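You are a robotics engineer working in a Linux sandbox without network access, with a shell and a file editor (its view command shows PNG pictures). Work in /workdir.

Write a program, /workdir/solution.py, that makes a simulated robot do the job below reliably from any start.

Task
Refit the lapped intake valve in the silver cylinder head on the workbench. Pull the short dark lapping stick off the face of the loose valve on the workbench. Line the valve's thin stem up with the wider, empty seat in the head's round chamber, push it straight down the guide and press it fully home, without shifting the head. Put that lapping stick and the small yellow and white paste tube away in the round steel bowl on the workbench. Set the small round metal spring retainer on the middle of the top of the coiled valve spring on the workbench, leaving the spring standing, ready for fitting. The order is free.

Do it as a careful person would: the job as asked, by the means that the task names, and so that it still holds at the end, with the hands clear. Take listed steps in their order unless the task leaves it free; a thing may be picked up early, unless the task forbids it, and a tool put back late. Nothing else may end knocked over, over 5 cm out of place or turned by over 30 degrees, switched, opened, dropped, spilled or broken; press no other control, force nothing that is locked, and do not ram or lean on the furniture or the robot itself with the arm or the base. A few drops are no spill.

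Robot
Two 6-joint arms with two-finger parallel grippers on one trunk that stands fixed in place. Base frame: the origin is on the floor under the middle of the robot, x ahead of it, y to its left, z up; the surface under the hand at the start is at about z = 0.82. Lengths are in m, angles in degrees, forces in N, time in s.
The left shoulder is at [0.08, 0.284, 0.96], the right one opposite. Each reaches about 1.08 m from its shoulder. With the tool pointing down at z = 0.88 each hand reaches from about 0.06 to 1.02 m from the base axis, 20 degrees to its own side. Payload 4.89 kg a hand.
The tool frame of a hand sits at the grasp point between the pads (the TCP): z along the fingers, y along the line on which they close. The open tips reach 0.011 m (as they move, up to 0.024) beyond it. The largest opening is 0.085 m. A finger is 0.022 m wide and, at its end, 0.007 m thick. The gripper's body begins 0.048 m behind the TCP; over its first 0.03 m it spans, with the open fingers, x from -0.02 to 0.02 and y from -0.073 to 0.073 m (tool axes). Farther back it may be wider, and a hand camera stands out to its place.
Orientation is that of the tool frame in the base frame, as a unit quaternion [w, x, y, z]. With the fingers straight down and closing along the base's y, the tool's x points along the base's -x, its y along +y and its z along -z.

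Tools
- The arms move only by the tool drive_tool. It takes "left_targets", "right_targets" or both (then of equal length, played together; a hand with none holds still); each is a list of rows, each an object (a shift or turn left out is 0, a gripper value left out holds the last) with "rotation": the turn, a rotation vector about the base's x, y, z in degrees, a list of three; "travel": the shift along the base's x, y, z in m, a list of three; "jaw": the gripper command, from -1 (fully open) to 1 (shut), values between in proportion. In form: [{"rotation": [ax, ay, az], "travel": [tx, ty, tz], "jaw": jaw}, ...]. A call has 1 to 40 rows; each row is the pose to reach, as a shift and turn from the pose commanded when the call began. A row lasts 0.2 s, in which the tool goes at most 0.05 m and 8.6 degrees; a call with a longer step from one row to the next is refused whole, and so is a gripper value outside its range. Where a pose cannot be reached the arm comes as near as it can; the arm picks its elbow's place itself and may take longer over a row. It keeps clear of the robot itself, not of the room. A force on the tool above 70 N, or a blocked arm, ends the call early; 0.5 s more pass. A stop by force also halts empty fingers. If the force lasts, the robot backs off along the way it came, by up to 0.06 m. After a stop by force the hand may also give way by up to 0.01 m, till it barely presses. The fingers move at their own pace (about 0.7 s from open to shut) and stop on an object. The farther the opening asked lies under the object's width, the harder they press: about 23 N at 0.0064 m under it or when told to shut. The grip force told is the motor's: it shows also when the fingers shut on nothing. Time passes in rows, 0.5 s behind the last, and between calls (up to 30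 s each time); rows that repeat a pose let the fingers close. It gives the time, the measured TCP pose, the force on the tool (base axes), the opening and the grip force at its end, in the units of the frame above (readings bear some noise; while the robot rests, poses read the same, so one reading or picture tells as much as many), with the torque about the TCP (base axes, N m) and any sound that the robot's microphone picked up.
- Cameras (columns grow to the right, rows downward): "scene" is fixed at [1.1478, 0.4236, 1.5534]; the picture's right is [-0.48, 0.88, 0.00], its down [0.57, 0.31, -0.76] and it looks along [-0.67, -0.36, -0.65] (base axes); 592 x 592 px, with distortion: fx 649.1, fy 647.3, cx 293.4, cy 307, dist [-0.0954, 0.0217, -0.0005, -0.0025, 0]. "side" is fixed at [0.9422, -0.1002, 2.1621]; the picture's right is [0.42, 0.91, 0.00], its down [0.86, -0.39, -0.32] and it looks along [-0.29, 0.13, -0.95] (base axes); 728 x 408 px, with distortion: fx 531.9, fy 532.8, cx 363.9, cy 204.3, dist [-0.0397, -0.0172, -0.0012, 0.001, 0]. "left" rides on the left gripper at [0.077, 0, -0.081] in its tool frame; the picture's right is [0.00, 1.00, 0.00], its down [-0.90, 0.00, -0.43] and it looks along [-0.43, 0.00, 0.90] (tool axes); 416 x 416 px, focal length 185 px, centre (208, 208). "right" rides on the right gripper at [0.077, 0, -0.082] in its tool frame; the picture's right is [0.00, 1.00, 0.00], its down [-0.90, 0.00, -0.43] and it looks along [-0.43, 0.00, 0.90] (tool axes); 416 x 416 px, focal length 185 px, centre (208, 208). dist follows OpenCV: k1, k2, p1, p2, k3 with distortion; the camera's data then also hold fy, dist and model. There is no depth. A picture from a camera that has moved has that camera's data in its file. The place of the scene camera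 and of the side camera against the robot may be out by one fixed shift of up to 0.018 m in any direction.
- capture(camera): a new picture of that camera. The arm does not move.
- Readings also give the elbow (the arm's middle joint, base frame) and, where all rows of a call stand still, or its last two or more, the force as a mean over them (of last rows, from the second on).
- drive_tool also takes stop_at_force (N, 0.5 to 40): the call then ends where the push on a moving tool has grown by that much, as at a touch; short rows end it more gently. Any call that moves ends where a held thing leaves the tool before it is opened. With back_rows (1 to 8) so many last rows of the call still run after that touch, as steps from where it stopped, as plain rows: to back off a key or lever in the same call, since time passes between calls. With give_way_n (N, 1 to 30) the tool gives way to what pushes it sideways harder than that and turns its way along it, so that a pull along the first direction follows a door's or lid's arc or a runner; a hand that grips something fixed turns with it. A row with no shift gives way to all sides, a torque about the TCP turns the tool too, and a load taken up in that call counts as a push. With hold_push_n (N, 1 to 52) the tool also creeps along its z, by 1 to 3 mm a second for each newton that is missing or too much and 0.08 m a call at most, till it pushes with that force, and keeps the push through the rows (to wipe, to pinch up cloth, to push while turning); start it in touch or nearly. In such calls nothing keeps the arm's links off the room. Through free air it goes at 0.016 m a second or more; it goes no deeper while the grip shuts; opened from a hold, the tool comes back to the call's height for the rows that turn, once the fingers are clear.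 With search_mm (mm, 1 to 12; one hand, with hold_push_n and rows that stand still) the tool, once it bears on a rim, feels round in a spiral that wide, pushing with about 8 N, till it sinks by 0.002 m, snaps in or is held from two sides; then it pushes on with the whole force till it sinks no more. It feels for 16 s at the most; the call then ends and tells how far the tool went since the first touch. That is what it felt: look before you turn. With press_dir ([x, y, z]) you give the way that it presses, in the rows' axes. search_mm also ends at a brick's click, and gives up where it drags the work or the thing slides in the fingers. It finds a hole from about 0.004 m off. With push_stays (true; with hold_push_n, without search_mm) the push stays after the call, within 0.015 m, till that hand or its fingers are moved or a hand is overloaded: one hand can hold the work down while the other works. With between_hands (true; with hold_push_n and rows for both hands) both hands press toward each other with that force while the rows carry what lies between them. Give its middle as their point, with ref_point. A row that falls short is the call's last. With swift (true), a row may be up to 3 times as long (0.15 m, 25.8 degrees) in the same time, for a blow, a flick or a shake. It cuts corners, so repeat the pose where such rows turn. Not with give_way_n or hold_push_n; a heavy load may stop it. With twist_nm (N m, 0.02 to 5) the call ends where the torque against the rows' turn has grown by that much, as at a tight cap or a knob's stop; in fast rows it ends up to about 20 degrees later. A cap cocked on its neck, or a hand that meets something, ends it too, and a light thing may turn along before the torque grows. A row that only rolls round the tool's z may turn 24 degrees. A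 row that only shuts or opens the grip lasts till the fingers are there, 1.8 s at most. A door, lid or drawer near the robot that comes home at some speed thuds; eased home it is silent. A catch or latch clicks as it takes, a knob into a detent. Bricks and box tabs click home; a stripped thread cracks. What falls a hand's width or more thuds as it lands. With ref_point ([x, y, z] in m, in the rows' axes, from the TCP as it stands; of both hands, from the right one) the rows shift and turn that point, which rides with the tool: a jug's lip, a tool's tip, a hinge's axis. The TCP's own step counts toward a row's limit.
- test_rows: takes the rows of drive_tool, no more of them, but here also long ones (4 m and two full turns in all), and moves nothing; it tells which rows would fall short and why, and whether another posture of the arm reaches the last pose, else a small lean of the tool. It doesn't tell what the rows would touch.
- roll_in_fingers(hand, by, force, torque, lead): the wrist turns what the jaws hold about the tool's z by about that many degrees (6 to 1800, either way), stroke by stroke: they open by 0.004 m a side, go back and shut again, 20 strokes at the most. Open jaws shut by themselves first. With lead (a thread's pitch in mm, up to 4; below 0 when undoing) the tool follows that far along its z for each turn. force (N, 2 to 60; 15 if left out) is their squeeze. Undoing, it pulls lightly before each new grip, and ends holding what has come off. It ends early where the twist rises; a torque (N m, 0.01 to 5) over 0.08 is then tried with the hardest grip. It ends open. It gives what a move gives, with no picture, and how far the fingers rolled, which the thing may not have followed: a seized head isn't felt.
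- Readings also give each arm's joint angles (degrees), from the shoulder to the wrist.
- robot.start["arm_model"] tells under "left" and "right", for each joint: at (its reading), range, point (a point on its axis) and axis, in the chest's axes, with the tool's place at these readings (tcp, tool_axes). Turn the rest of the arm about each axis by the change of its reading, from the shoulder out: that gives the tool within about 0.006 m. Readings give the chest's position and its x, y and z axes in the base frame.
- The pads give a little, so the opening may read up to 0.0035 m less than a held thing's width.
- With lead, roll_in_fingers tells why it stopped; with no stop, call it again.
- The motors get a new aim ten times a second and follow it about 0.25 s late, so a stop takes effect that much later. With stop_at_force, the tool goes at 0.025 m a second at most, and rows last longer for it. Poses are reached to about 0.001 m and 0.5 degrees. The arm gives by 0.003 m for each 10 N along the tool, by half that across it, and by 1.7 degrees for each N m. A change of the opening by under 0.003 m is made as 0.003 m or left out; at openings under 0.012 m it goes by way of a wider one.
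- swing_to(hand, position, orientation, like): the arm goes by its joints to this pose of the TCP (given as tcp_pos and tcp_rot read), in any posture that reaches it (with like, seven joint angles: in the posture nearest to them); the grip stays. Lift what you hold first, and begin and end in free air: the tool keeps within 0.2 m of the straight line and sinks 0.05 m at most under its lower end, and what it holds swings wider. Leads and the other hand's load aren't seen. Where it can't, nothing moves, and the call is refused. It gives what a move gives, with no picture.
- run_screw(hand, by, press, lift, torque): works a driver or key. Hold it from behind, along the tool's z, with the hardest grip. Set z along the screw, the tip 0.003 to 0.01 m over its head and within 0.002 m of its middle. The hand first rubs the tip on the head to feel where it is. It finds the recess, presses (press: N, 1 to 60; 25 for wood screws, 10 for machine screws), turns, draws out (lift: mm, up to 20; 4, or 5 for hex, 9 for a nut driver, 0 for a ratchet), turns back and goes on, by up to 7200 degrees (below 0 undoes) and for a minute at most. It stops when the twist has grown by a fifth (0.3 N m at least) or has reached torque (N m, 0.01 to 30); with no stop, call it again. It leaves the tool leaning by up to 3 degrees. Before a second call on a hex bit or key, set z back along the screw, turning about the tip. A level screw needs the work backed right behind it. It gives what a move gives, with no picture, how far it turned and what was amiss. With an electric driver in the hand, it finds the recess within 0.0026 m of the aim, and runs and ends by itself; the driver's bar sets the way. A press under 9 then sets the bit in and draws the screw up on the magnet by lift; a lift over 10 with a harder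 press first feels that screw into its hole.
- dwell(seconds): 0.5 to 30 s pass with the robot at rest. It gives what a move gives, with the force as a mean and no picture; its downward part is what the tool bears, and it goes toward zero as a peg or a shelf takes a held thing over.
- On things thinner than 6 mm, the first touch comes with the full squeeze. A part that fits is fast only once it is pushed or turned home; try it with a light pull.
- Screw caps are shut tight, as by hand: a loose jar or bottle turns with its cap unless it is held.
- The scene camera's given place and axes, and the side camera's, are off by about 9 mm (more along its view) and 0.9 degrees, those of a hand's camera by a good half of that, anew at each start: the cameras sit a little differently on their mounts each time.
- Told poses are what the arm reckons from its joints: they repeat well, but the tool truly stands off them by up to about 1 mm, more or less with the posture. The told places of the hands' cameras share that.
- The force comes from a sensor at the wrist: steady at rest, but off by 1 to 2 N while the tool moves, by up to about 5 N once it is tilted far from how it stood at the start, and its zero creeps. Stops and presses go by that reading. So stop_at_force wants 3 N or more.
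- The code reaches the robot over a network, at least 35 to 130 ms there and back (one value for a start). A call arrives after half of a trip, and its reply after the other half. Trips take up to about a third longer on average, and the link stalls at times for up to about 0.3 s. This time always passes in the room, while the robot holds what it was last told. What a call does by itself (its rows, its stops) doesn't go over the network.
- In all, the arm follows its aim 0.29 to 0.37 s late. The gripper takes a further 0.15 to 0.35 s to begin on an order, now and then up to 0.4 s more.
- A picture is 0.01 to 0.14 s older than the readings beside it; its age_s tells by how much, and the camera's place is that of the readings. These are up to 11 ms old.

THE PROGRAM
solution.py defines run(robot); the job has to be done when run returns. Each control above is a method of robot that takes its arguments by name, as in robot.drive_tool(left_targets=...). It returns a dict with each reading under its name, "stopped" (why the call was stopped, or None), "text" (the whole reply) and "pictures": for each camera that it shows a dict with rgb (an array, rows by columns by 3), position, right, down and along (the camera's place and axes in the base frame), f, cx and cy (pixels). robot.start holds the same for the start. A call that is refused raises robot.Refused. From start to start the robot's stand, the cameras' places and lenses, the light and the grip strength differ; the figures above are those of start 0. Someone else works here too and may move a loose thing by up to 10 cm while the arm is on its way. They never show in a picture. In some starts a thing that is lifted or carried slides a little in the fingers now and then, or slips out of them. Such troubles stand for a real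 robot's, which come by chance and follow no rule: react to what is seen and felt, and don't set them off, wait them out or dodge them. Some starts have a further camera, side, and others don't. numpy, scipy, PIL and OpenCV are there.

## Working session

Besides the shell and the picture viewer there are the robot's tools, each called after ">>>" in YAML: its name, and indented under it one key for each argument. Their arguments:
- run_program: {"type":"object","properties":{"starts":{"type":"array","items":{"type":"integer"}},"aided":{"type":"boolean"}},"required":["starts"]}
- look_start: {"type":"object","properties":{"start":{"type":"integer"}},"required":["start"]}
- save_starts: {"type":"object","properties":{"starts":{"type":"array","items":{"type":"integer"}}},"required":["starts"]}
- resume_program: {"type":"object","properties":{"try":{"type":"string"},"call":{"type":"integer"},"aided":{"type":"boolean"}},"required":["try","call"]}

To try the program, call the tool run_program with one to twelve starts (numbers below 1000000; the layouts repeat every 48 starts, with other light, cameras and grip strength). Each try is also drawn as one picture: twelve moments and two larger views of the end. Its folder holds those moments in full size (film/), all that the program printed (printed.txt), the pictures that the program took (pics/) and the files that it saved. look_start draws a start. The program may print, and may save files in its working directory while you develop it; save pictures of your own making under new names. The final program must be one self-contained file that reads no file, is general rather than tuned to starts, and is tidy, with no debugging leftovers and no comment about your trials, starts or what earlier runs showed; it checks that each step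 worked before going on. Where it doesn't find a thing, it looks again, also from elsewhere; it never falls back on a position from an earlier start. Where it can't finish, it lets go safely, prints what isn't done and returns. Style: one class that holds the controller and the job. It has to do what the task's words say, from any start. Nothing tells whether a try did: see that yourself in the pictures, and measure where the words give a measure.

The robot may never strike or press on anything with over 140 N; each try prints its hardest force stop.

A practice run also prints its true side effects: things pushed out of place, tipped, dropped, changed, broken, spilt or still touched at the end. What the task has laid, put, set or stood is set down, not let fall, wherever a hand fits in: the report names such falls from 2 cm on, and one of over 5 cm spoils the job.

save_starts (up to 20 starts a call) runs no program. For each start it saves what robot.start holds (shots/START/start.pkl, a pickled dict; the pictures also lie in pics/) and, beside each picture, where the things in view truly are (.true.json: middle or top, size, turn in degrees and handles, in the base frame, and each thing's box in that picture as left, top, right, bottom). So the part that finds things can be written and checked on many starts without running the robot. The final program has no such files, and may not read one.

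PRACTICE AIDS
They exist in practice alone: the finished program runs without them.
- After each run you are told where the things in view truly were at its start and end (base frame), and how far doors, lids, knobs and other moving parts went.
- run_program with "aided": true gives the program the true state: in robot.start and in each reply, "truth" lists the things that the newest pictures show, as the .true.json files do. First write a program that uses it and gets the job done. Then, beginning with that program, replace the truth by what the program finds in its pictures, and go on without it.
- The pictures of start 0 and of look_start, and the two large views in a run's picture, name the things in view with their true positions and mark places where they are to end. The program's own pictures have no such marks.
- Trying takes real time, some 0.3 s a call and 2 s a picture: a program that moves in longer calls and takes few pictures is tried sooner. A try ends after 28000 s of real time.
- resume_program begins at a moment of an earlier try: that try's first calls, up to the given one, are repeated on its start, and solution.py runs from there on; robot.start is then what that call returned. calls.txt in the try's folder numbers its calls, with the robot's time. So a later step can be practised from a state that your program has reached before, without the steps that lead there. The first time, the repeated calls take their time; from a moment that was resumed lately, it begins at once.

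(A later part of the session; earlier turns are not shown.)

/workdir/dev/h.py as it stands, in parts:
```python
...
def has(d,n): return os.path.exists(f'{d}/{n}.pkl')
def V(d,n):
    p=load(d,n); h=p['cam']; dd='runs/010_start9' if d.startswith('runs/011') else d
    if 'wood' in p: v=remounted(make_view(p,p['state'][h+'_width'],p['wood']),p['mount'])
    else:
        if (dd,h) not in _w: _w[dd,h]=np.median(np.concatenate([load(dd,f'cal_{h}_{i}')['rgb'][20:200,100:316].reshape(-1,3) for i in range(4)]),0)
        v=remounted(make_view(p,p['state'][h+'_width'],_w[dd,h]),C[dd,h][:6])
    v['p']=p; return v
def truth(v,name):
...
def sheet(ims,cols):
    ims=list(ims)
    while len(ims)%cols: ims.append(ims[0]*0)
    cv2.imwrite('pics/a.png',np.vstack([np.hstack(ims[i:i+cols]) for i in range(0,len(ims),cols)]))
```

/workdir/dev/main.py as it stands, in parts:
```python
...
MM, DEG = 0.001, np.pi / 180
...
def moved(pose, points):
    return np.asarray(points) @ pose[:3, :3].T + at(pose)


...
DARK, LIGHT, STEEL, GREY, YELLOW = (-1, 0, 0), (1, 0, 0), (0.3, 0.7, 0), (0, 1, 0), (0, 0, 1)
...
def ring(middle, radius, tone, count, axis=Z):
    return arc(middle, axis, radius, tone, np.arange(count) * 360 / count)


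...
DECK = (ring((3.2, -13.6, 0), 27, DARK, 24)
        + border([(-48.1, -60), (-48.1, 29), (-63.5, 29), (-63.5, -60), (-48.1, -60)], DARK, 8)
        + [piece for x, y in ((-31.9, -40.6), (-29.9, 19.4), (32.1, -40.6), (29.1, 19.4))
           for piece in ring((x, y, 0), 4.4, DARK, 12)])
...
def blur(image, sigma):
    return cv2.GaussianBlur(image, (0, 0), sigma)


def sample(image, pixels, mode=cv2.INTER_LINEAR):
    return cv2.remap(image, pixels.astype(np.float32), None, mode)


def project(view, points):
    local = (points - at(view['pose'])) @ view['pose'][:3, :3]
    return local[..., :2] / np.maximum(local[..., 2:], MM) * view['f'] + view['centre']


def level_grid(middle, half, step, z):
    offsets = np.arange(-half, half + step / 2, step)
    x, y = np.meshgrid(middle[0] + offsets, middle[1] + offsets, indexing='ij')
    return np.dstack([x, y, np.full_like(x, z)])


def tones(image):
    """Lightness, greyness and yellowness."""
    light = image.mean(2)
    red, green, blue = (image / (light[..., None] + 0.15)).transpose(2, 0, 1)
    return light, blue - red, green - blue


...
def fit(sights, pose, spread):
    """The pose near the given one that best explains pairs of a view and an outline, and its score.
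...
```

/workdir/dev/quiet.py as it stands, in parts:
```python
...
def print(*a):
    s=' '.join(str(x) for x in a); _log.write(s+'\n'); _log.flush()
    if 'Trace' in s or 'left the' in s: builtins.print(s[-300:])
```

```bash
cd /workdir && cat dev/arm.py dev/e6.py dev/t5.py dev/t8.py dev/t9.py dev/t6.py dev/mont.py; ls runs; ls runs/010_start4; cat runs/010_start6/log.txt | cut -c1-170 | sed -n 20,140p
```

```text
ARM={'left': {'at': [-5.17, 3.45, 0.0, 87.61, 91.08, 89.99, -5.17], 'range': [[-170.0, 170.0], [-95.0, 112.0], [0.0, 0.0], [2.0, 164.0], [-66.0, 273.0], [-170.0, 170.0], [-175.0, 175.0]], 'point': [[0.06, 0.42, 0.0], [0.0724, 0.2826, 0.0], [0.0724, 0.2826, 0.0], [0.0861, 0.4153, 0.4242], [0.4765, 0.4506, 0.4169], [0.4879, 0.3241, 0.4169], [0.5875, 0.3331, 0.317]], 'axis': [[0.0, 0.0, -1.0], [-0.0901, 0.9959, 0.0], [0.0, 0.0, 0.0], [-0.0901, 0.9959, 0.0], [0.0901, -0.9959, 0.0], [0.9959, 0.0901, 0.0002], [-0.0002, 0.0001, 1.0]], 'slides': [False, False, False, False, False, False, False], 'tcp': [0.5876, 0.3331, 0.1749], 'tool_axes': [[-1.0, 0.0, -0.0002], [0.0, 1.0, -0.0001], [0.0002, -0.0001, -1.0]]}, 'right': {'at': [22.47, 0.11, 0.0, 82.84, 82.97, 90.0, 22.48], 'range': [[-170.0, 170.0], [-95.0, 112.0], [0.0, 0.0], [2.0, 164.0], [-66.0, 273.0], [-170.0, 170.0], [-175.0, 175.0]], 'point': [[0.06, -0.42, 0.0], [0.0073, -0.2925, 0.0], [0.0073, -0.2925, 0.0], [0.0581, -0.4132, 0.425], [0.4176, -0.2645, 0.4731], [0.369, -0.1472, 0.4731], [0.4615, -0.1089, 0.3732]], 'axis': [[0.0, 0.0, 1.0], [-0.3822, 0.9241, 0.0], [0.0, 0.0, 0.0], [-0.3822, 0.9241, 0.0], [0.3822, -0.9241, 0.0], [-0.9241, -0.3822, -0.0004], [0.0004, 0.0001, -1.0]], 'slides': [False, False, False, False, False, False, False], 'tcp': [0.4615, -0.1089, 0.2311], 'tool_axes': [[-1.0, 0.0001, -0.0004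], [0.0001, 1.0, 0.0001], [0.0004, 0.0001, -1.0]]}}
class J(Base):
    def c(s,n): t=s.T[n]; return np.array(t.get('centre',t.get('top')))
    def run(s):
        s.state=s.call('dwell',seconds=0.5)
        h='left'; n='spring retainer'; R=upright(0)
        s.move(h,[0.571+0.077,0.27,0.93],R,w=0.034); s.snap(h,'ret_top'); c=s.c(n); print(s.T[n])
        s.move(h,[c[0]+0.077,c[1],0.9],R,w=0.034); s.snap(h,'ret_top2')
        R=upright(np.radians(-25))
        s.move(h,[*c[:2],0.895],R); s.snap(h,'ret_hover0'); s.move(h,[*c[:2],0.85],R,stop_at_force=3)
        s.move(h,[*c[:2],0.84],R,stop_at_force=3,step=0.001); s.shift(h,UP*0.001); s.jaw(h,0); s.shift(h,UP*0.05); s.snap(h,'ret_held')
        c=s.c('valve spring')
        s.move(h,[c[0],c[1],0.895],R); s.snap(h,'spring_hover'); c=s.c('valve spring')
        s.move(h,[c[0],c[1],0.886],R); s.move(h,[c[0],c[1],0.872],R,stop_at_force=3,step=0.001); s.shift(h,UP*0.001); s.jaw(h,0.03); s.shift(h,UP*0.025)
        s.move(h,[c[0]+0.077,c[1],0.905],upright(0)); s.snap(h,'spring_done'); s.shift(h,UP*0.1); print(s.T[n])
def run(robot):
    try:
        if 'arm_model' not in robot.start: robot.start['arm_model']=ARM
        J(robot).run()
    except Exception as e:
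        import traceback; print(traceback.format_exc())
exec(open('dev/h.py').read())
def test(name,pic,ds=DS,half=0.14,free=False):
    out=[]; t=time.time()
    for d in ds:
        if not has(d,pic): continue
        v=V(d,pic); T=truth(v,name); v=between_fingers(v) if free else v
        fs=spot(v,name,at(T)+[0.03,0.02,0],half)
        good=[f for f in fs if apart(f[0],T)<0.008]; bad=[f[1] for f in fs if apart(f[0],T)>=0.008]
        if good: out.append('%.2f/%.2f(%.1f,%.1f)'%(good[0][1],max(bad+[0]),*((at(good[0][0])-at(T))[:2]*1e3)))
        else: out.append('MISS/%.2f'%max(bad+[0]))
    print(name,pic,'%.1fs'%((time.time()-t)/len(out)),' '.join(out),flush=True)
if __name__=='__main__':
    for a in [('valve and stick','valve_top'),('valve','valve_top'),('stick','valve_top'),('valve','head_top'),('stick','cal_right_0'),('tube','bowl_s_after'),('head','head_top'),('bowl','bowl_t_after'),('bowl','bowl_t_over'),('retainer','cal_left_2'),('retainer','ret_top'),('retainer','spring_top0'),('spring','spring_top0'),('spring','cal_left_0'),('spring','ret_top')]: test(*a,ds=DS[2:])
    for a in [('valve and stick','valve_hover0'),('tube','tube_hover0'),('retainer','ret_hover0'),('spring','spring_hover')]: test(*a,ds=DS[2:],half=0.04,free=True)
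exec(open('dev/h.py').read())
def best(name,pics,mk,vals,spread,ds=DS):
    out=[]
    for d in ds:
        if not all(has(d,n) for n in pics): continue
        vs=[V(d,n) for n in pics]; p,a=truth(vs[0],name); r=[fit(vs,np.array(mk(x)),(p,axes_from(UP,a)),spread) for x in vals]
        i=int(np.argmax([f[1] for f in r])); out.append('%.1f:%.2f%s'%(vals[i],r[i][1],(r[i][0][0]-p)*1e3))
    print(name,pics,' '.join(out),flush=True)
best('retainer',['ret_top'],lambda r:ring((0,0,0),r,LIGHT,24),np.arange(9.6,12,.3),[1,1,0,0,0,0])
best('retainer',['ret_top'],lambda r:ring((0,0,4),r,DARK,12),np.arange(1.8,3,.2),[1,1,0,0,0,0])
best('retainer',['ret_hover0'],lambda r:ring((0,0,0),r,DARK,24),np.arange(9.6,12,.3),[1,1,0,0,0,0])
best('spring',['spring_top0'],lambda r:ring((0,0,0),r,DARK,24),np.arange(6.5,8,.2),[1,1,0,0,0,0])
best('spring',['spring_top0'],lambda r:ring((0,0,0),r,LIGHT,24),np.arange(9.8,11.5,.2),[1,1,0,0,0,0])
best('bowl',['bowl_t_after','cal_right_6','cal_left_6'],lambda r:ring((0,0,0),r,GREY,60),np.arange(72,78,1),[2,2,2,0,0,0])
# head features, relative to the hole in the guide
res=[]
for d in DS:
    if not has(d,'head_top'): continue
    v=V(d,'head_top'); p,a=truth(v,'head'); pose,s=fit([v],OUTLINES['head'],(p,axes_from(UP,a)),[1,1,1,0,0,1]); row=[]
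    for o in [ring((x,y,0),4.4,DARK,16) for x,y in BOLT_HOLES]+[ring((2.6,-13.9,0),27,DARK,40),ring((0,0,-33),2.8,DARK,16)]:
        q,s=fit([v],np.array(o),pose,[.5,.5,0,0,0,0]); row+=list(((q[0]-pose[0])@pose[1])[:2]*1e3)
    res.append(row+[s])
np.set_printoptions(precision=2); print(np.mean(res,0),np.std(res,0),sep='\n')
exec(open('dev/h.py').read())
ims=[]; np.set_printoptions(precision=1)
ang=lambda R:np.degrees(np.arcsin(R[[1,2],0]))
for d in DS:
    if not has(d,'head_top'): continue
    nom=(np.array([-0.028,0,0.014]),np.eye(3))
    v=inhand(V(d,'vee_near'),'left'); pose,s=fit([(v,OUTLINES['valve and stick'])],nom,[4,0,3,0,6,0]); ims.append(draw(v,'valve and stick',pose,120,1))
    print(d[5:],'vee',pose[0]*1e3,ang(pose[1]),'%.2f'%s,end=' | ')
    v1,v2=[inhand(V(d,n),'left') for n in('face_on','face_side')]; v3=inhand(V(d,'roll_l'),'left',True)
    tip=np.array(rod(43,65,2.3,STEEL,8)+2*arc((68,0,0),AHEAD,2,STEEL,(-30,0,30)))
    pose,s=fit([(v1,OUTLINES['face']),(v2,OUTLINES['face']),(v3,tip)],pose,[3,1,3,0,5,1]); print('face',pose[0]*1e3,ang(pose[1]),'%.2f'%s,end=' | ')
    ims.append(draw(v1,'face',pose,30,4)); ims.append(draw(v2,'face',pose,30,4))
    nom=(np.array([0,0,0.0175]),axes_from(AHEAD,UP)); A=[];B=[];zs=[]
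    for k in(0,-60,90):
        v=inhand(V(d,f'stem_{k}'),'right'); R=axes_from(v['eye']-nom[0],UP); R=axes_from(R[:,2]*[1,1,0],UP)
        pose,s=fit([(v,OUTLINES['stem'])],(nom[0],R),[3,2,0,0,0,4]); u=unit(np.cross(UP,v['eye']))
        A.append([*u[:2],1]); B.append([u@pose[0],u@(pose[0]+pose[1][:,0]*0.068)]); zs.append((round(pose[0][2]*1e3,1),round(float(s),2)))
    ims.append(draw(v,'stem',pose,60,2))
    X=np.linalg.solve(A,B).T*1e3; print('face',X[0],'tip',X[1],np.array(zs).ravel())
    print('     own',end=' ')
    for n in('stem_own_0','stem_own_-60','stem_own_90','carry0','head_top','head_hover'):
        v=inhand(V(d,n),'right',True)
        o=np.array(rod(32,65,2.3,GREY,8)+2*arc((68,0,0),AHEAD,2.2,GREY,(-30,0,30))+ring((0,0,0),12.3,GREY,24,AHEAD)); OUTLINES['o']=o
        pose,s=fit([(v,o)],nom,[1.5,.5,1.5,0,3,2]); print((pose[0]+pose[1][:,0]*0.068)*1e3,'%.2f'%s,end=' ')
        if n in('stem_own_90','head_top'): ims.append(draw(v,'o',pose,40,3))
    p,R=tool(v,'right'); T=v['p']['truth']['intake valve']; print('true mid',(T['centre']-p)@R*1e3,T['tilt'])
sheet(ims[:30],6)
exec(open('dev/h.py').read())
C4={}
for d in DS:
    for h,sg in(('left',1),('right',-1)):
        C[d,h]=np.zeros(7); ns=[f'cal_{h}_{i}' for i in range(4)]+[n for n in (['tube_top','cal_right_4'] if sg<0 else ['ret_top','cal_left_4']) if has(d,n)][:1]
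        m,n=find_mount([V(d,k) for k in ns],[0.43,0.25*sg]); C4[d,h]=np.r_[m,0]
C.update(C4); pickle.dump(C4,open('dev/cal.pkl','wb'))
for d in DS:
    if not has(d,'head_top'): continue
    vs=[V(d,n) for n in('head_top','head_hover','head_done')]; p,a=truth(vs[0],'head'); o=[]
    for v in vs: pose,s=fit([v],OUTLINES['head'],(p,axes_from(UP,a)),[1,1,0,0,0,1]); o.append((pose[0]-p)[:2]*1e3)
    zs=[fit([v],OUTLINES['head'],(p,axes_from(UP,a)),[1,1,1,0,0,1])[0][0][2]*1e3-910 for v in vs]
    pose,s=fit(vs,OUTLINES['head'],(p,axes_from(UP,a)),[1,1,1,0,0,1])
    print(d[5:],o[0],o[1]-o[0],o[2]-o[0],'joint',(pose[0]-p)*1e3,'yaw %.2f'%np.degrees(np.arctan2(pose[1][1,0],pose[1][0,0])),np.array(zs),[(v['p']['age_s'],np.abs(np.array(v['p']['position'])-(np.array(v['p']['state']['right_tcp_pos'])+Rotation.from_quat(np.roll(v['p']['state']['right_tcp_rot'],-1)).as_matrix()@[0.077,0,-0.082])).max().round(4)) for v in vs[:0]], [v['p'].get('age_s') for v in vs], vs[0]['f'])
import sys,pickle,cv2,numpy as np
# usage: mont.py dir scale cols names...
d=sys.argv[1]; sc=float(sys.argv[2]); cols=int(sys.argv[3]); ims=[]
for n in sys.argv[4:]:
    crop=None
    if ':' in n: n,c=n.split(':'); crop=[int(v) for v in c.split(',')]
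    im=pickle.load(open(f'{d}/{n}.pkl','rb'))['rgb'][...,::-1].copy()
    if crop: im=im[crop[1]:crop[3],crop[0]:crop[2]]
    im=cv2.resize(im,None,fx=sc,fy=sc,interpolation=cv2.INTER_CUBIC)
    cv2.putText(im,n,(5,15),0,0.5,(0,255,255),1); ims.append(im)
H=max(i.shape[0] for i in ims); W=max(i.shape[1] for i in ims)
ims=[cv2.copyMakeBorder(i,0,H-i.shape[0],0,W-i.shape[1],0) for i in ims]
while len(ims)%cols: ims.append(ims[0]*0)
cv2.imwrite('pics/a.png',np.vstack([np.hstack(ims[i:i+cols]) for i in range(0,len(ims),cols)]))
004_start0
005_start0
006_start0
007_start0
008_start1
009_start11
009_start2
010_start10
010_start3
010_start4
010_start5
010_start6
010_start7
010_start8
010_start9
011_start9
bowl_s_after.pkl
bowl_s_look.pkl
bowl_s_over.pkl
bowl_t_after.pkl
bowl_t_look.pkl
bowl_t_over.pkl
cal_left_0.pkl
cal_left_1.pkl
cal_left_2.pkl
cal_left_3.pkl
cal_left_4.pkl
cal_left_5.pkl
cal_left_6.pkl
cal_right_0.pkl
cal_right_1.pkl
cal_right_2.pkl
cal_right_3.pkl
cal_right_4.pkl
cal_right_5.pkl
cal_right_6.pkl
calls.txt
carry0.pkl
end.pkl
face_on.pkl
face_side.pkl
film
film.png
head_done.pkl
head_hover.pkl
head_top.pkl
log.txt
pics
press0.pkl
printed.txt
pulled.pkl
pulled2.pkl
ret_held.pkl
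ret_hover0.pkl
ret_hover1.pkl
ret_hover2.pkl
ret_top.pkl
roll_l.pkl
solution.py
spring_done.pkl
spring_hover.pkl
spring_top.pkl
spring_top0.pkl
stem_-60.pkl
stem_0.pkl
stem_90.pkl
stem_own_-60.pkl
stem_own_0.pkl
stem_own_90.pkl
tube_held.pkl
tube_hover0.pkl
tube_top.pkl
valve_at.pkl
valve_held.pkl
valve_hover0.pkl
valve_top.pkl
vee_far.pkl
vee_l.pkl
vee_near.pkl
t=33.6 right [ 0.4497 -0.2501  0.9795] e [-0.3 -0.1 -0.5] F [-0.2, -0.4, -0.4] w 0.0853 g 0.0 
   snap cal_right_2
t=37.4 right [ 0.4502 -0.2506  0.9799] e [ 0.2 -0.6 -0.1] F [0.1, -0.2, -0.1] w 0.0853 g 0.2 
   snap cal_right_3
t=41.2 right [ 0.4303 -0.2492  0.9802] e [0.3 0.8 0.2] F [1.8, 0.8, -3.3] w 0.0853 g 0.1 
   snap cal_right_4
t=43.2 right [ 0.4499 -0.1809  0.98  ] e [-0.1 -0.9  0. ] F [0.7, 0.4, -0.9] w 0.0853 g 0.1 
   snap cal_right_5
t=45.8 right [ 0.7594 -0.1696  1.0301] e [-0.6  0.4  0.1] F [0.0, 0.3, -0.7] w 0.0853 g 0.0 
   snap cal_right_6
t=48.8 right [ 0.4201 -0.3794  1.079 ] e [ 0.1  0.6 -1. ] F [-0.1, 0.0, 0.1] w 0.0853 g 0.0 
t=51.0 right [ 0.6065 -0.2201  0.9555] e [ 0.5 -0.1  0.5] F [0.3, -0.2, 0.0] w 0.0552 g 0.0 
t=51.9 right [ 0.6065 -0.2205  0.9207] e [ 0.5 -0.5  0.7] F [0.3, -0.1, -0.2] w 0.0552 g 0.0 
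   snap tube_top
t=53.3 right [ 0.5227 -0.2202  0.8849] e [-0.3 -0.2 -0.1] F [0.5, 0.4, -0.2] w 0.0552 g 0.1 
   snap tube_hover0
t=55.7 right [ 0.5231 -0.22    0.8462] e [0.1 0.  0.2] F [0.0, 0.2, 0.6] w 0.0552 g 0.0 
t=57.9 right jaw 0 -> 0.03 g 26.2 F [-0.1, 0.3, 0.7]
t=59.1 right [ 0.5224 -0.2198  0.8856] e [-0.7  0.2 -0.5] F [0.6, 0.1, -1.3] w 0.03 g 25.6 
   MOVED valve paste tube [0.529, -0.22, 0.829] -> [0.528, -0.22, 0.868] 10.0 -12.0 87 88
   MOVED tube cap [0.499, -0.22, 0.83] -> [0.499, -0.22, 0.87] 10.0 -12.0 87 88
   snap tube_held
t=60.3 right [ 0.5225 -0.2199  0.955 ] e [ 0.1 -0.1  0. ] F [0.3, 0.2, -1.4] w 0.03 g 25.9 
t=63.0 right [0.7998 0.0403 0.9547] e [-0.2  0.3 -0.3] F [-0.4, -0.1, -0.7] w 0.0288 g 25.1 
   MOVED valve paste tube [0.528, -0.22, 0.868] -> [0.81, 0.044, 0.938] -12.0 -111.0 88 95
   MOVED tube cap [0.499, -0.22, 0.87] -> [0.781, 0.035, 0.935] -12.0 -111.0 88 95
   snap bowl_t_look
t=64.7 right [0.8256 0.0535 0.9299] e [ 0.6 -0.5 -0.1] F [-0.6, -0.5, -0.4] w 0.0288 g 25.5 
   MOVED valve paste tube [0.81, 0.044, 0.938] -> [0.835, 0.054, 0.913] -111.0 -111.0 95 93
   MOVED tube cap [0.781, 0.035, 0.935] -> [0.805, 0.054, 0.911] -111.0 -111.0 95 93
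   snap bowl_t_over
t=65.9 right [0.8245 0.0545 0.8652] e [-0.5  0.5  0.2] F [0.9, 0.2, 0.4] w 0.0288 g 25.4 
   TEXT 67.8 ["stopped in row 7 (right hand): the force on the tool changed by as much as was asked; the commanded pose now lies on the row's line, as far along as the to
t=67.8 right [0.8255 0.054  0.8506] e [ 0.5  0.  15.6] F [0.0, 0.0, 2.0] w 0.0288 g 25.8 STOP
t=69.1 right jaw 0.0368 -> 0.0377 g 0.1 F [0.3, 0.1, 0.8]
t=70.2 right [0.8244 0.0542 0.9297] e [-0.6  0.2 -0.3] F [-0.5, 0.0, -0.7] w 0.0377 g 0.0 
t=71.6 right [0.8201 0.06   0.9753] e [0.1 0.  0.3] F [0.0, -0.3, 0.6] w 0.0377 g 0.1 
   MOVED valve paste tube [0.835, 0.054, 0.913] -> [0.836, 0.056, 0.833] -111.0 9.0 93 87
   MOVED tube cap [0.805, 0.054, 0.911] -> [0.806, 0.056, 0.834] -111.0 9.0 93 87
   snap bowl_t_after
t=75.8 right [ 0.4202 -0.38    1.0798] e [ 0.2  0.  -0.2] F [0.4, 0.6, -0.3] w 0.0377 g 0.0 
t=78.5 left [0.6613 0.1    0.9548] e [-0.7  0.  -0.2] F [0.3, 0.6, -0.7] w 0.03 g 0.0 
   snap valve_top
t=80.1 left [0.5962 0.0963 0.8946] e [0.6 0.3 0.4] F [0.4, -0.3, -0.3] w 0.03 g 0.0 
   snap valve_hover0
t=82.8 left [0.5915 0.0976 0.8483] e [-0.2  0.2 -0.1] F [-0.3, -0.8, -0.4] w 0.03 g 0.0 
   snap valve_at
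t=84.4 left jaw 0 -> 0.0048 g 22.9 F [-0.4, -0.7, -0.5]
t=85.3 left [0.5914 0.0974 0.8637] e [-0.1 -0.2 -0.6] F [0.5, -0.8, -0.7] w 0.0048 g 23.1 
   MOVED intake valve [0.585, 0.1, 0.835] -> [0.585, 0.1, 0.851] -136.0 -137.0 95 95
   MOVED lapping stick [0.648, 0.076, 0.829] -> [0.648, 0.076, 0.845] -136.0 -137.0 95 95
   snap valve_held
t=87.5 left [0.4495 0.1113 0.8633] e [ 0.7 -0.5  0.4] F [1.6, 2.1, -1.1] w 0.0048 g 22.8 
   MOVED intake valve [0.585, 0.1, 0.851] -> [0.44, 0.105, 0.854] -137.0 -115.0 95 90
   MOVED lapping stick [0.648, 0.076, 0.845] -> [0.501, 0.077, 0.854] -137.0 -115.0 95 90
   snap vee_l
t=90.4 right [ 0.458  -0.0288  0.967 ] e [-0.4 -0.4  0.9] F [0.8, -0.1, 0.5] w 0.0252 g 0.0 
t=91.5 right [0.4772 0.0104 0.9233] e [ 0.8  0.4 -0.4] F [0.8, 0.8, 1.3] w 0.0252 g 0.1 
   snap vee_far
t=92.7 right [0.4907 0.0423 0.888 ] e [-0.6  0.2 -0.4] F [1.2, 0.2, 0.7] w 0.0252 g 0.1 
   snap vee_near
t=94.3 right [0.4997 0.0645 0.8649] e [-0.1 -0.6 -0.4] F [0.8, 0.5, 0.0] w 0.0252 g 0.1 
t=95.7 right jaw 0 -> 0.0076 g 26.2 F [1.2, 0.6, 0.9]
   TEXT 97.6 ['heard: pop']
t=97.6 right [0.5226 0.0541 0.8652] e [0.1 0.2 0.4] F [-0.1, 1.4, 0.8] w 0.0076 g 25.7 
   MOVED lapping stick [0.501, 0.077, 0.854] -> [0.523, 0.067, 0.854] -115.0 -115.0 90 90
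   snap pulled
t=100.0 right [0.5511 0.0534 0.8831] e [-0.5  0.4  0.1] F [-0.4, 0.3, -0.4] w 0.0076 g 26.1 
   MOVED lapping stick [0.523, 0.067, 0.854] -> [0.547, 0.054, 0.867] -115.0 -90.0 90 90
   snap pulled2
t=101.2 right [0.5517 0.0526 0.9549] e [ 0.6 -0.8 -0.1] F [0.5, -0.5, -0.6] w 0.0076 g 25.6 
t=103.4 right [0.8002 0.0403 0.9549] e [ 0.2  0.3 -0.1] F [0.0, 0.1, 0.1] w 0.0076 g 25.9 
   MOVED lapping stick [0.547, 0.054, 0.867] -> [0.798, 0.04, 0.938] -90.0 -74.0 90 83
   snap bowl_s_look
t=104.8 right [0.8248 0.078  0.9305] e [-0.2  0.   0.5] F [0.2, -0.4, -0.1] w 0.0076 g 25.8 
   MOVED lapping stick [0.798, 0.04, 0.938] -> [0.821, 0.079, 0.914] -74.0 -91.0 83 85
   snap bowl_s_over
t=106.0 right [0.8249 0.078  0.8647] e [-0.1  0.  -0.3] F [0.7, 0.0, 0.7] w 0.0076 g 25.5 
   TEXT 107.6 ["stopped in row 5 (right hand): the force on the tool changed by as much as was asked; the commanded pose now lies on the row's line, as far along as the t
t=107.6 right [0.8248 0.0782 0.8538] e [-0.2  0.2 18.8] F [-0.3, 0.6, 0.0] w 0.0076 g 25.8 STOP
t=109.0 right jaw 0.0156 -> 0.0155 g 0.0 F [-0.2, 0.6, 0.4]
t=110.1 right [0.8248 0.0785 0.9296] e [-0.2  0.5 -0.4] F [0.3, -0.2, 0.1] w 0.0155 g 0.0 
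t=111.5 right [0.8201 0.0596 0.9748] e [ 0.1 -0.4 -0.2] F [-0.4, 0.2, 0.4] w 0.0155 g 0.1 
   MOVED lapping stick [0.821, 0.079, 0.914] -> [0.823, 0.076, 0.832] -91.0 -90.0 85 92
   MOVED valve paste tube [0.836, 0.056, 0.833] -> [0.836, 0.049, 0.833] 9.0 13.0 87 87
   MOVED tube cap [0.806, 0.056, 0.834] -> [0.806, 0.047, 0.834] 9.0 13.0 87 87
   snap bowl_s_after
t=114.3 right [ 0.5002 -0.1201  1.0301] e [ 0.2 -0.1  0.1] F [0.9, -0.2, -0.4] w 0.0155 g 0.1 
t=117.6 left [0.4824 0.1183 0.8679] e [-0.2  0.4 -0.2] F [0.6, 2.1, -1.0] w 0.0048 g 22.4 
   MOVED intake valve [0.44, 0.105, 0.853] -> [0.48, 0.114, 0.854] -115.0 -130.0 90 45
   snap roll_l
t=122.0 right [0.4343 0.0141 0.9629] e [0.2 0.  0. ] F [1.0, 1.1, 0.5] w 0.0405 g 0.1 
t=124.6 right [0.4519 0.0521 0.9207] e [-0.2 -0.4  0.3] F [1.2, 0.3, 0.7] w 0.0405 g 0.1 
   snap face_side
t=127.2 right [0.452  0.0524 0.9207] e [-0.1 -0.1  0.3] F [1.1, 0.3, 1.2] w 0.0405 g 0.1 
   snap face_on
t=128.6 right [0.4647 0.0814 0.8902] e [ 0.1  0.4 -0.2] F [1.1, 0.1, 0.6] w 0.0405 g 0.1 
t=130.2 right jaw 0 -> 0.0244 g 26.1 F [1.8, -0.6, 0.4]
t=131.7 left jaw 0.03 -> 0.03 g 0.0 F [0.2, 2.7, -0.4]
t=132.9 left [0.4946 0.144  0.8961] e [ 0.   0.7 -0.1] F [0.3, 1.9, 0.3] w 0.03 g 0.1 
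t=133.8 right [0.4647 0.0814 0.89  ] e [ 0.  -0.1 -0.1] F [0.9, 0.2, 0.3] w 0.0244 g 25.8 
   snap stem_0
   snap stem_own_0
t=144.1 right [0.4648 0.0816 0.8904] e [0.1 0.2 0.4] F [0.8, 1.0, 0.3] w 0.0244 g 24.9 
   snap stem_-60
   snap stem_own_-60
t=151.7 right [0.4647 0.0816 0.8904] e [-0.1  0.   0. ] F [1.1, 0.4, 0.5] w 0.0244 g 25.9 
   snap stem_90
   snap stem_own_90
t=152.9 left [0.5092 0.1754 0.9313] e [-0.4 -0.5 -0.2] F [0.3, 1.0, -0.8] w 0.03 g 0.1 
t=153.9 left [0.5096 0.1755 0.9554] e [0.4 0.1 0.4] F [0.6, 2.4, 0.0] w 0.03 g 0.1 
t=158.3 left [0.4199 0.3805 1.0802] e [-0.1  0.5  0.2] F [0.2, -1.2, -0.4] w 0.03 g 0.1 
t=160.6 right [0.5533 0.0616 0.9252] e [-0.7 -0.4  0.2] F [0.2, 0.2, -1.0] w 0.0244 g 25.5 
   MOVED intake valve [0.48, 0.114, 0.854] -> [0.553, 0.061, 0.874] -32.0 -10.0 45 1
   snap carry0
t=162.0 right [0.5538 0.0622 1.0092] e [ 0.5  0.6 -1. ] F [-0.3, 0.1, -0.7] w 0.0244 g 25.9 
t=163.8 right [ 0.7016 -0.0583  1.01  ] e [ 0.6 -0.3  0. ] F [0.0, 0.6, 0.3] w 0.0244 g 26.1 
   MOVED intake valve [0.553, 0.061, 0.874] -> [0.702, -0.058, 0.959] -10.0 -10.0 1 1
   snap head_top
t=165.0 right [ 0.6237 -0.0587  1.0055] e [-0.3 -0.7  0.5] F [0.7, -0.2, -0.4] w 0.0244 g 26.0 
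   MOVED intake valve [0.702, -0.058, 0.959] -> [0.624, -0.059, 0.955] -10.0 -10.0 1 1
```

View /workdir/start0/pics/000_scene.png

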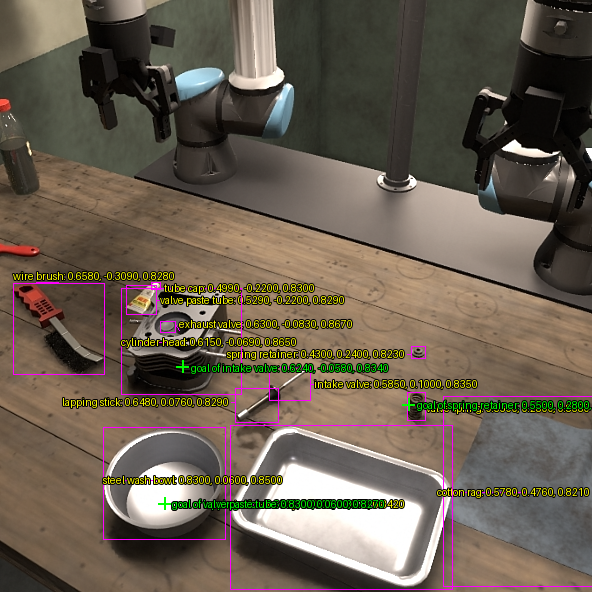

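```bash
cd /workdir && python3 dev/mont.py runs/010_start6 0.8 5 cal_right_2 tube_top tube_hover0 bowl_t_over bowl_s_after valve_top valve_hover0 vee_near pulled2 face_on stem_0 carry0 head_top head_hover head_done ret_top ret_hover0 spring_top spring_hover spring_done
```

```text
(no output)
```

View /workdir/pics/a.png

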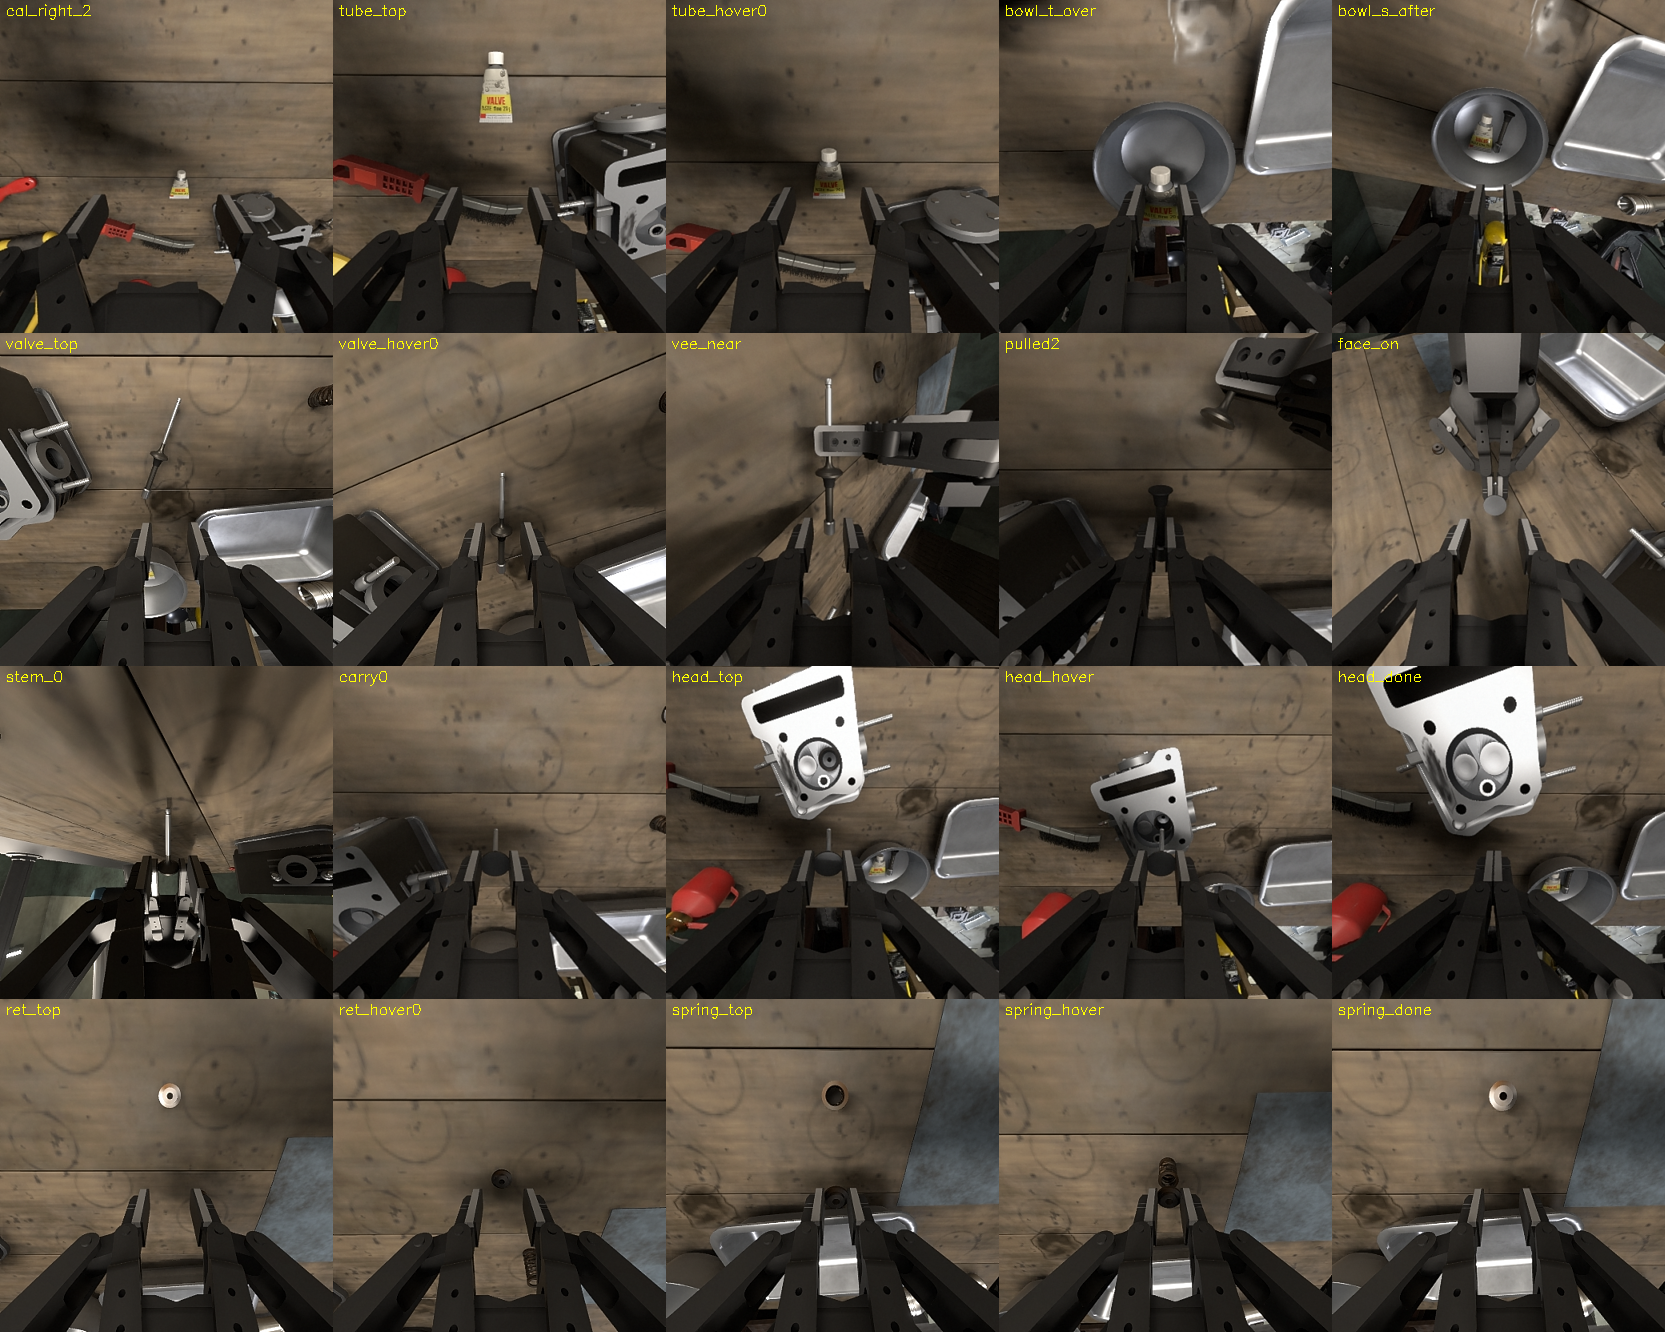

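```bash
cd /workdir && cat runs/010_start6/log.txt | cut -c1-170 | sed -n 140,200p; cat runs/010_start6/printed.txt | head -30
```

```text
   MOVED intake valve [0.702, -0.058, 0.959] -> [0.624, -0.059, 0.955] -10.0 -10.0 1 1
   snap head_hover
off [ 0.0003 -0.0003 -0.0505]
t=166.2 right [ 0.6233 -0.0573  0.9656] e [-0.4  0.4  0.1] F [0.2, 0.1, -0.4] w 0.0244 g 26.0 
t=168.7 right [ 0.6236 -0.0573  0.9337] e [0.3 0.  3.7] F [-1.8, -1.5, 7.6] w 0.0244 g 26.4 
t=169.7 right [ 0.6236 -0.0573  0.9337] e [ 0.  0. -1.] F [-1.8, -1.4, 6.9] w 0.0244 g 26.3 
t=171.4 right jaw 0.034 -> 0.0344 g 0.0 F [0.3, -0.4, 0.9]
t=172.4 right [ 0.6236 -0.0573  0.9506] e [ 0.   0.  -3.2] F [-0.4, 0.4, -1.4] w 0.0344 g 0.1 
t=173.7 right [ 0.6242 -0.058   0.9502] e [0.2 0.  0.2] F [0.3, 0.2, -0.1] w 0.0 g 19.2 
   MOVED intake valve [0.624, -0.059, 0.955] -> [0.623, -0.058, 0.867] -10.0 -13.0 1 0
   snap press0
   TEXT 177.0 ["stopped in row 12 (right hand): the force on the tool changed by as much as was asked; the commanded pose now lies on the row's line, as far along as the 
t=177.0 right [ 0.6244 -0.058   0.9249] e [0.4 0.  9.9] F [-0.4, -0.2, 1.3] w 0.0 g 15.8 STOP
t=178.0 right [ 0.624  -0.0582  0.9594] e [-0.4 -0.2 -0.5] F [0.3, 0.3, -0.2] w 0.0 g 19.4 
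t=179.3 right [ 0.7012 -0.058   0.9601] e [0.2 0.  0.1] F [-0.2, -0.2, -0.1] w 0.0 g 19.3 
   snap head_done
t=182.5 right [ 0.4192 -0.3789  1.0794] e [-0.8  1.1 -0.6] F [0.3, 0.1, 0.1] w 0.0 g 19.4 
t=184.7 left [0.6269 0.2794 0.9548] e [-0.1 -0.6 -0.2] F [0.1, -0.9, 0.3] w 0.034 g 0.1 
t=185.8 left [0.6272 0.2806 0.9101] e [0.2 0.6 0.1] F [0.5, -0.4, 0.2] w 0.034 g 0.1 
   snap spring_top0
t=187.1 left [0.6271 0.2806 0.9547] e [-0.1  0.  -0.3] F [0.2, -0.7, -0.5] w 0.034 g 0.0 
t=188.6 left [0.5069 0.2404 0.955 ] e [-0.1  0.4  0. ] F [0.2, 0.7, 0.3] w 0.034 g 0.1 
t=189.8 left [0.507  0.2394 0.9004] e [ 0.  -0.6  0.4] F [0.8, 0.0, 0.0] w 0.034 g 0.1 
   snap ret_top
t=191.2 left [0.43   0.2402 0.8748] e [ 0.   0.2 -0.2] F [-0.1, 0.3, 0.5] w 0.034 g 0.1 
   snap ret_hover0
t=192.2 left [0.4299 0.2398 0.8503] e [-0.1 -0.2  0.3] F [-0.1, 0.0, 0.3] w 0.034 g 0.1 
   TEXT 194.9 ["stopped in row 11 (left hand): the force on the tool changed by as much as was asked; the commanded pose now lies on the row's line, as far along as the t
t=194.9 left [0.4304 0.2398 0.8432] e [ 0.4 -0.2  3.2] F [-0.3, -0.3, 0.1] w 0.034 g 0.0 STOP
t=195.8 left [0.4302 0.2398 0.8439] e [-0.2  0.  -0.3] F [-0.5, -0.7, 0.4] w 0.034 g 0.1 
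t=197.4 left jaw 0 -> 0.0192 g 25.9 F [-0.5, -0.6, 0.5]
t=198.5 left [0.43   0.24   0.9041] e [-0.3  0.1  0.1] F [0.2, 0.0, -0.6] w 0.0192 g 26.0 
   MOVED spring retainer [0.43, 0.24, 0.823] -> [0.43, 0.24, 0.883] -90.0 -90.0 0 0
   snap ret_held
t=200.5 left [0.6273 0.2803 0.9045] e [ 0.3  0.3 -0.5] F [-0.6, 0.0, 0.1] w 0.0192 g 26.0 
   MOVED spring retainer [0.43, 0.24, 0.883] -> [0.627, 0.281, 0.884] -90.0 -90.0 0 0
   snap spring_top
t=201.7 left [0.55   0.2795 0.9054] e [ 0.  -0.5  0.4] F [0.1, -0.1, -0.4] w 0.0192 g 25.9 
   MOVED spring retainer [0.627, 0.281, 0.884] -> [0.55, 0.279, 0.885] -90.0 -90.0 0 0
   snap spring_hover
t=202.7 left [0.5502 0.2798 0.886 ] e [ 0.2 -0.2  0. ] F [0.4, -0.6, 0.0] w 0.0192 g 25.4 
   TEXT 205.3 ["stopped in row 10 (left hand): the force on the tool changed by as much as was asked; the commanded pose now lies on the row's line, as far along as the t
t=205.3 left [0.5498 0.2806 0.8801] e [-0.2  0.6  4.1] F [0.0, -0.2, 0.7] w 0.0192 g 26.1 STOP
t=206.2 left [0.5499 0.2805 0.8811] e [ 0.1 -0.1  0. ] F [-0.2, 0.0, 0.1] w 0.0192 g 25.8 
t=207.4 left jaw 0.03 -> 0.0295 g 0.1 F [-0.6, -0.3, 0.1]
t=208.3 left [0.5497 0.2806 0.9059] e [-0.2  0.1 -0.2] F [0.4, -0.4, -0.6] w 0.0295 g 0.0 
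t=209.5 left [0.6266 0.2801 0.9046] e [-0.4  0.1 -0.4] F [0.2, 0.1, -0.6] w 0.0295 g 0.0 
   MOVED spring retainer [0.55, 0.279, 0.885] -> [0.549, 0.281, 0.859] -90.0 -90.0 0 0
   snap spring_done
t=210.7 left [0.6267 0.2801 0.956 ] e [0.1 0.  1. ] F [0.5, 0.1, 0.3] w 0.0295 g 0.2 
t=212.8 left [0.4201 0.3791 1.0795] e [ 0.1 -0.9 -0.5] F [0.2, 0.1, -0.4] w 0.0295 g 0.0 
   snap end
```

```bash
cd /workdir && for d in runs/009* runs/010*; do echo $d $(grep STOP $d/log.txt | sed -E 's/t=[0-9.]+ (left|right) \[ *([-0-9.]+) +([-0-9.]+) +([-0-9.]+) *\].*/\1:\2,\4/'); done; grep -h -A3 "left the tool" runs/0*/log.txt | cut -c1-260; grep -B1 -A8 ret_hover0 runs/010_start4/log.txt | cut -c1-150
cat > dev/t10.py <<'E'
exec(open('dev/h.py').read())
np.set_printoptions(precision=2)
for d in DS:
    o=[]
    for n in('head_top','head_done'):
        if not has(d,n): continue
        v=V(d,n); H,s=fit([(v,DECK)],truth(v,'head'),(2,2,0,0,0,2))
        def patch(x,y,r,z): 
            g=level_grid((x,y),r,MM,z); p=sample(v['image'].mean(2),project(v,moved(H,g))); return p
        a=patch(0,0,0.006,-0.009); b=patch(-0.0007,-0.0257,0.005,-0.009); c=patch(-0.04,-0.01,0.004,0)
        o+= [n,np.array([np.percentile(a,5),np.median(a),np.percentile(a,95),np.median(b),np.median(c)]),'%.2f'%fit([(v,ring((0,0,-33),2.8,DARK,16))],H,(.5,.5,0,0,0,0))[1],'%.2f'%fit([(v,ring((0,0,-9),12.5,LIGHT,24))],H,(.5,.5,0,0,0,0))[1]]
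    print(d[5:],*o)
ims=[]
for d in DS:
    for n in('cal_left_6','valve_top','tube_top'):
        if not has(d,n): n='cal_left_2'
        v=V(d,n); l,g,y=tones(blur(v['image'],1.5)); m=((np.abs(g)>0.13)|(np.abs(y)>0.14))&(v['free']>0)
        im=v['p']['rgb'][...,::-1].copy(); im[m]=im[m]*0.5+[0,127,0]; ims.append(cv2.resize(im[:300],None,fx=.6,fy=.6))
sheet(ims,6)
E
python3 dev/t10.py
```

```text
runs/009_start11
runs/009_start2
runs/010_start10 right:0.8261,0.8499 right:0.8253,0.855 right:0.6239,0.925 left:0.4299,0.8434 left:0.5507,0.8803
runs/010_start3
runs/010_start4 right:0.8255,0.8506 right:0.8243,0.8513 right:0.6235,0.9632 right:0.6247,0.9275 left:0.3726,0.843 left:0.5502,0.88
runs/010_start5 right:0.8255,0.8503
runs/010_start6 right:0.8255,0.8506 right:0.8248,0.8538 right:0.6244,0.9249 left:0.4304,0.8432 left:0.5498,0.8801
runs/010_start7 right:0.8258,0.8501 right:0.8251,0.8561 right:0.6243,0.9255 left:0.4299,0.8429 left:0.4786,0.88
runs/010_start8 right:0.8255,0.8498 right:0.8254,0.8552 right:0.6227,0.9625 left:0.4302,0.8431 left:0.5499,0.8802
runs/010_start9 right:0.8249,0.8511 right:0.8248,0.8593 right:0.6253,0.9631 right:0.6245,0.9251 left:0.4302,0.8434
   TEXT 64.6 ['stopped in row 10 (right hand): the held thing left the tool; the commanded pose is now the measured one']
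   MOVED intake valve [0.585, 0.1, 0.835] -> [0.585, 0.098, 0.835] -136.0 -131.0 95 95
   MOVED lapping stick [0.648, 0.076, 0.829] -> [0.649, 0.079, 0.829] -136.0 -132.0 95 95
   MOVED valve paste tube [0.528, -0.22, 0.869] -> [0.627, 0.044, 0.823] -2.0 66.0 88 72
--
   TEXT 86.6 ['stopped in row 7 (left hand): the held thing left the tool; the commanded pose is now the measured one']
   MOVED intake valve [0.586, 0.05, 0.851] -> [0.403, -0.146, 0.836] -137.0 122.0 95 96
   MOVED lapping stick [0.648, 0.026, 0.845] -> [0.462, -0.116, 0.829] -137.0 122.0 95 96
   snap lost
--
   TEXT 195.3 ['stopped in row 6 (left hand): the held thing left the tool; the commanded pose is now the measured one']
   MOVED spring retainer [0.43, 0.24, 0.884] -> [0.571, 0.27, 0.823] -90.0 20.0 0 180
   snap lost
Traceback (most recent call last):
t=187.6 left [0.4027 0.1665 0.8745] e [-0.3 -0.5 -0.5] F [0.2, -0.3, 0.1] w 0.0339 g 0.0 
   MOVED spring retainer [0.403, 0.167, 0.824] -> [0.372, 0.198, 0.823] -89.0 -89.0 0 0
   snap ret_hover1
t=188.8 left [0.3719 0.1981 0.8747] e [-0.1  0.1 -0.3] F [-0.5, -0.5, 0.5] w 0.0339 g 0.1 
   snap ret_hover2
t=189.8 left [0.3723 0.1982 0.8502] e [0.3 0.2 0.2] F [-1.2, -0.1, 0.4] w 0.0339 g 0.1 
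   TEXT 192.4 ["stopped in row 10 (left hand): the force on the tool changed by as much as was asked; the commanded pose now lies on the row's line, a
t=192.4 left [0.3726 0.1979 0.843 ] e [ 0.6 -0.1  3. ] F [-0.2, -0.9, 0.7] w 0.0339 g 0.0 STOP
009_start11 head_top [0.28 0.91 1.49 2.23 2.51] 1.05 0.20 head_done [2.21 2.43 2.5  1.7  2.51] -0.02 1.06
009_start2 head_top [0.29 0.97 1.49 2.29 2.91] 1.04 0.16 head_done [2.25 2.55 2.81 1.68 2.91] -0.06 1.03
010_start10 head_top [0.16 0.85 1.36 1.96 2.68] 1.13 0.22 head_done [1.98 2.26 2.47 1.49 2.58] -0.04 1.14
010_start3
010_start4 head_top [0.31 0.88 1.4  2.07 2.93] 1.01 0.15 head_done [0.13 0.69 1.07 1.52 2.69] 1.09 -0.06
010_start5
010_start6 head_top [0.28 0.9  1.41 2.29 2.95] 1.03 0.15 head_done [2.25 2.55 2.78 1.68 2.92] -0.04 1.07
010_start7 head_top [0.17 0.87 1.36 2.05 2.67] 1.12 -0.00 head_done [2.06 2.37 2.64 1.53 2.68] -0.01 1.13
010_start8 head_top [0.4  0.82 1.33 2.11 2.51] 0.87 0.14 head_done [0.26 0.83 1.7  1.87 2.51] 0.86 -0.06
010_start9 head_top [0.26 0.86 1.34 2.15 2.61] 1.01 0.18 head_done [2.34 2.62 2.77 1.79 2.77] -0.04 1.06grep: runs/009_start11/log.txt: No such file or directory
grep: runs/009_start2/log.txt: No such file or directory
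```

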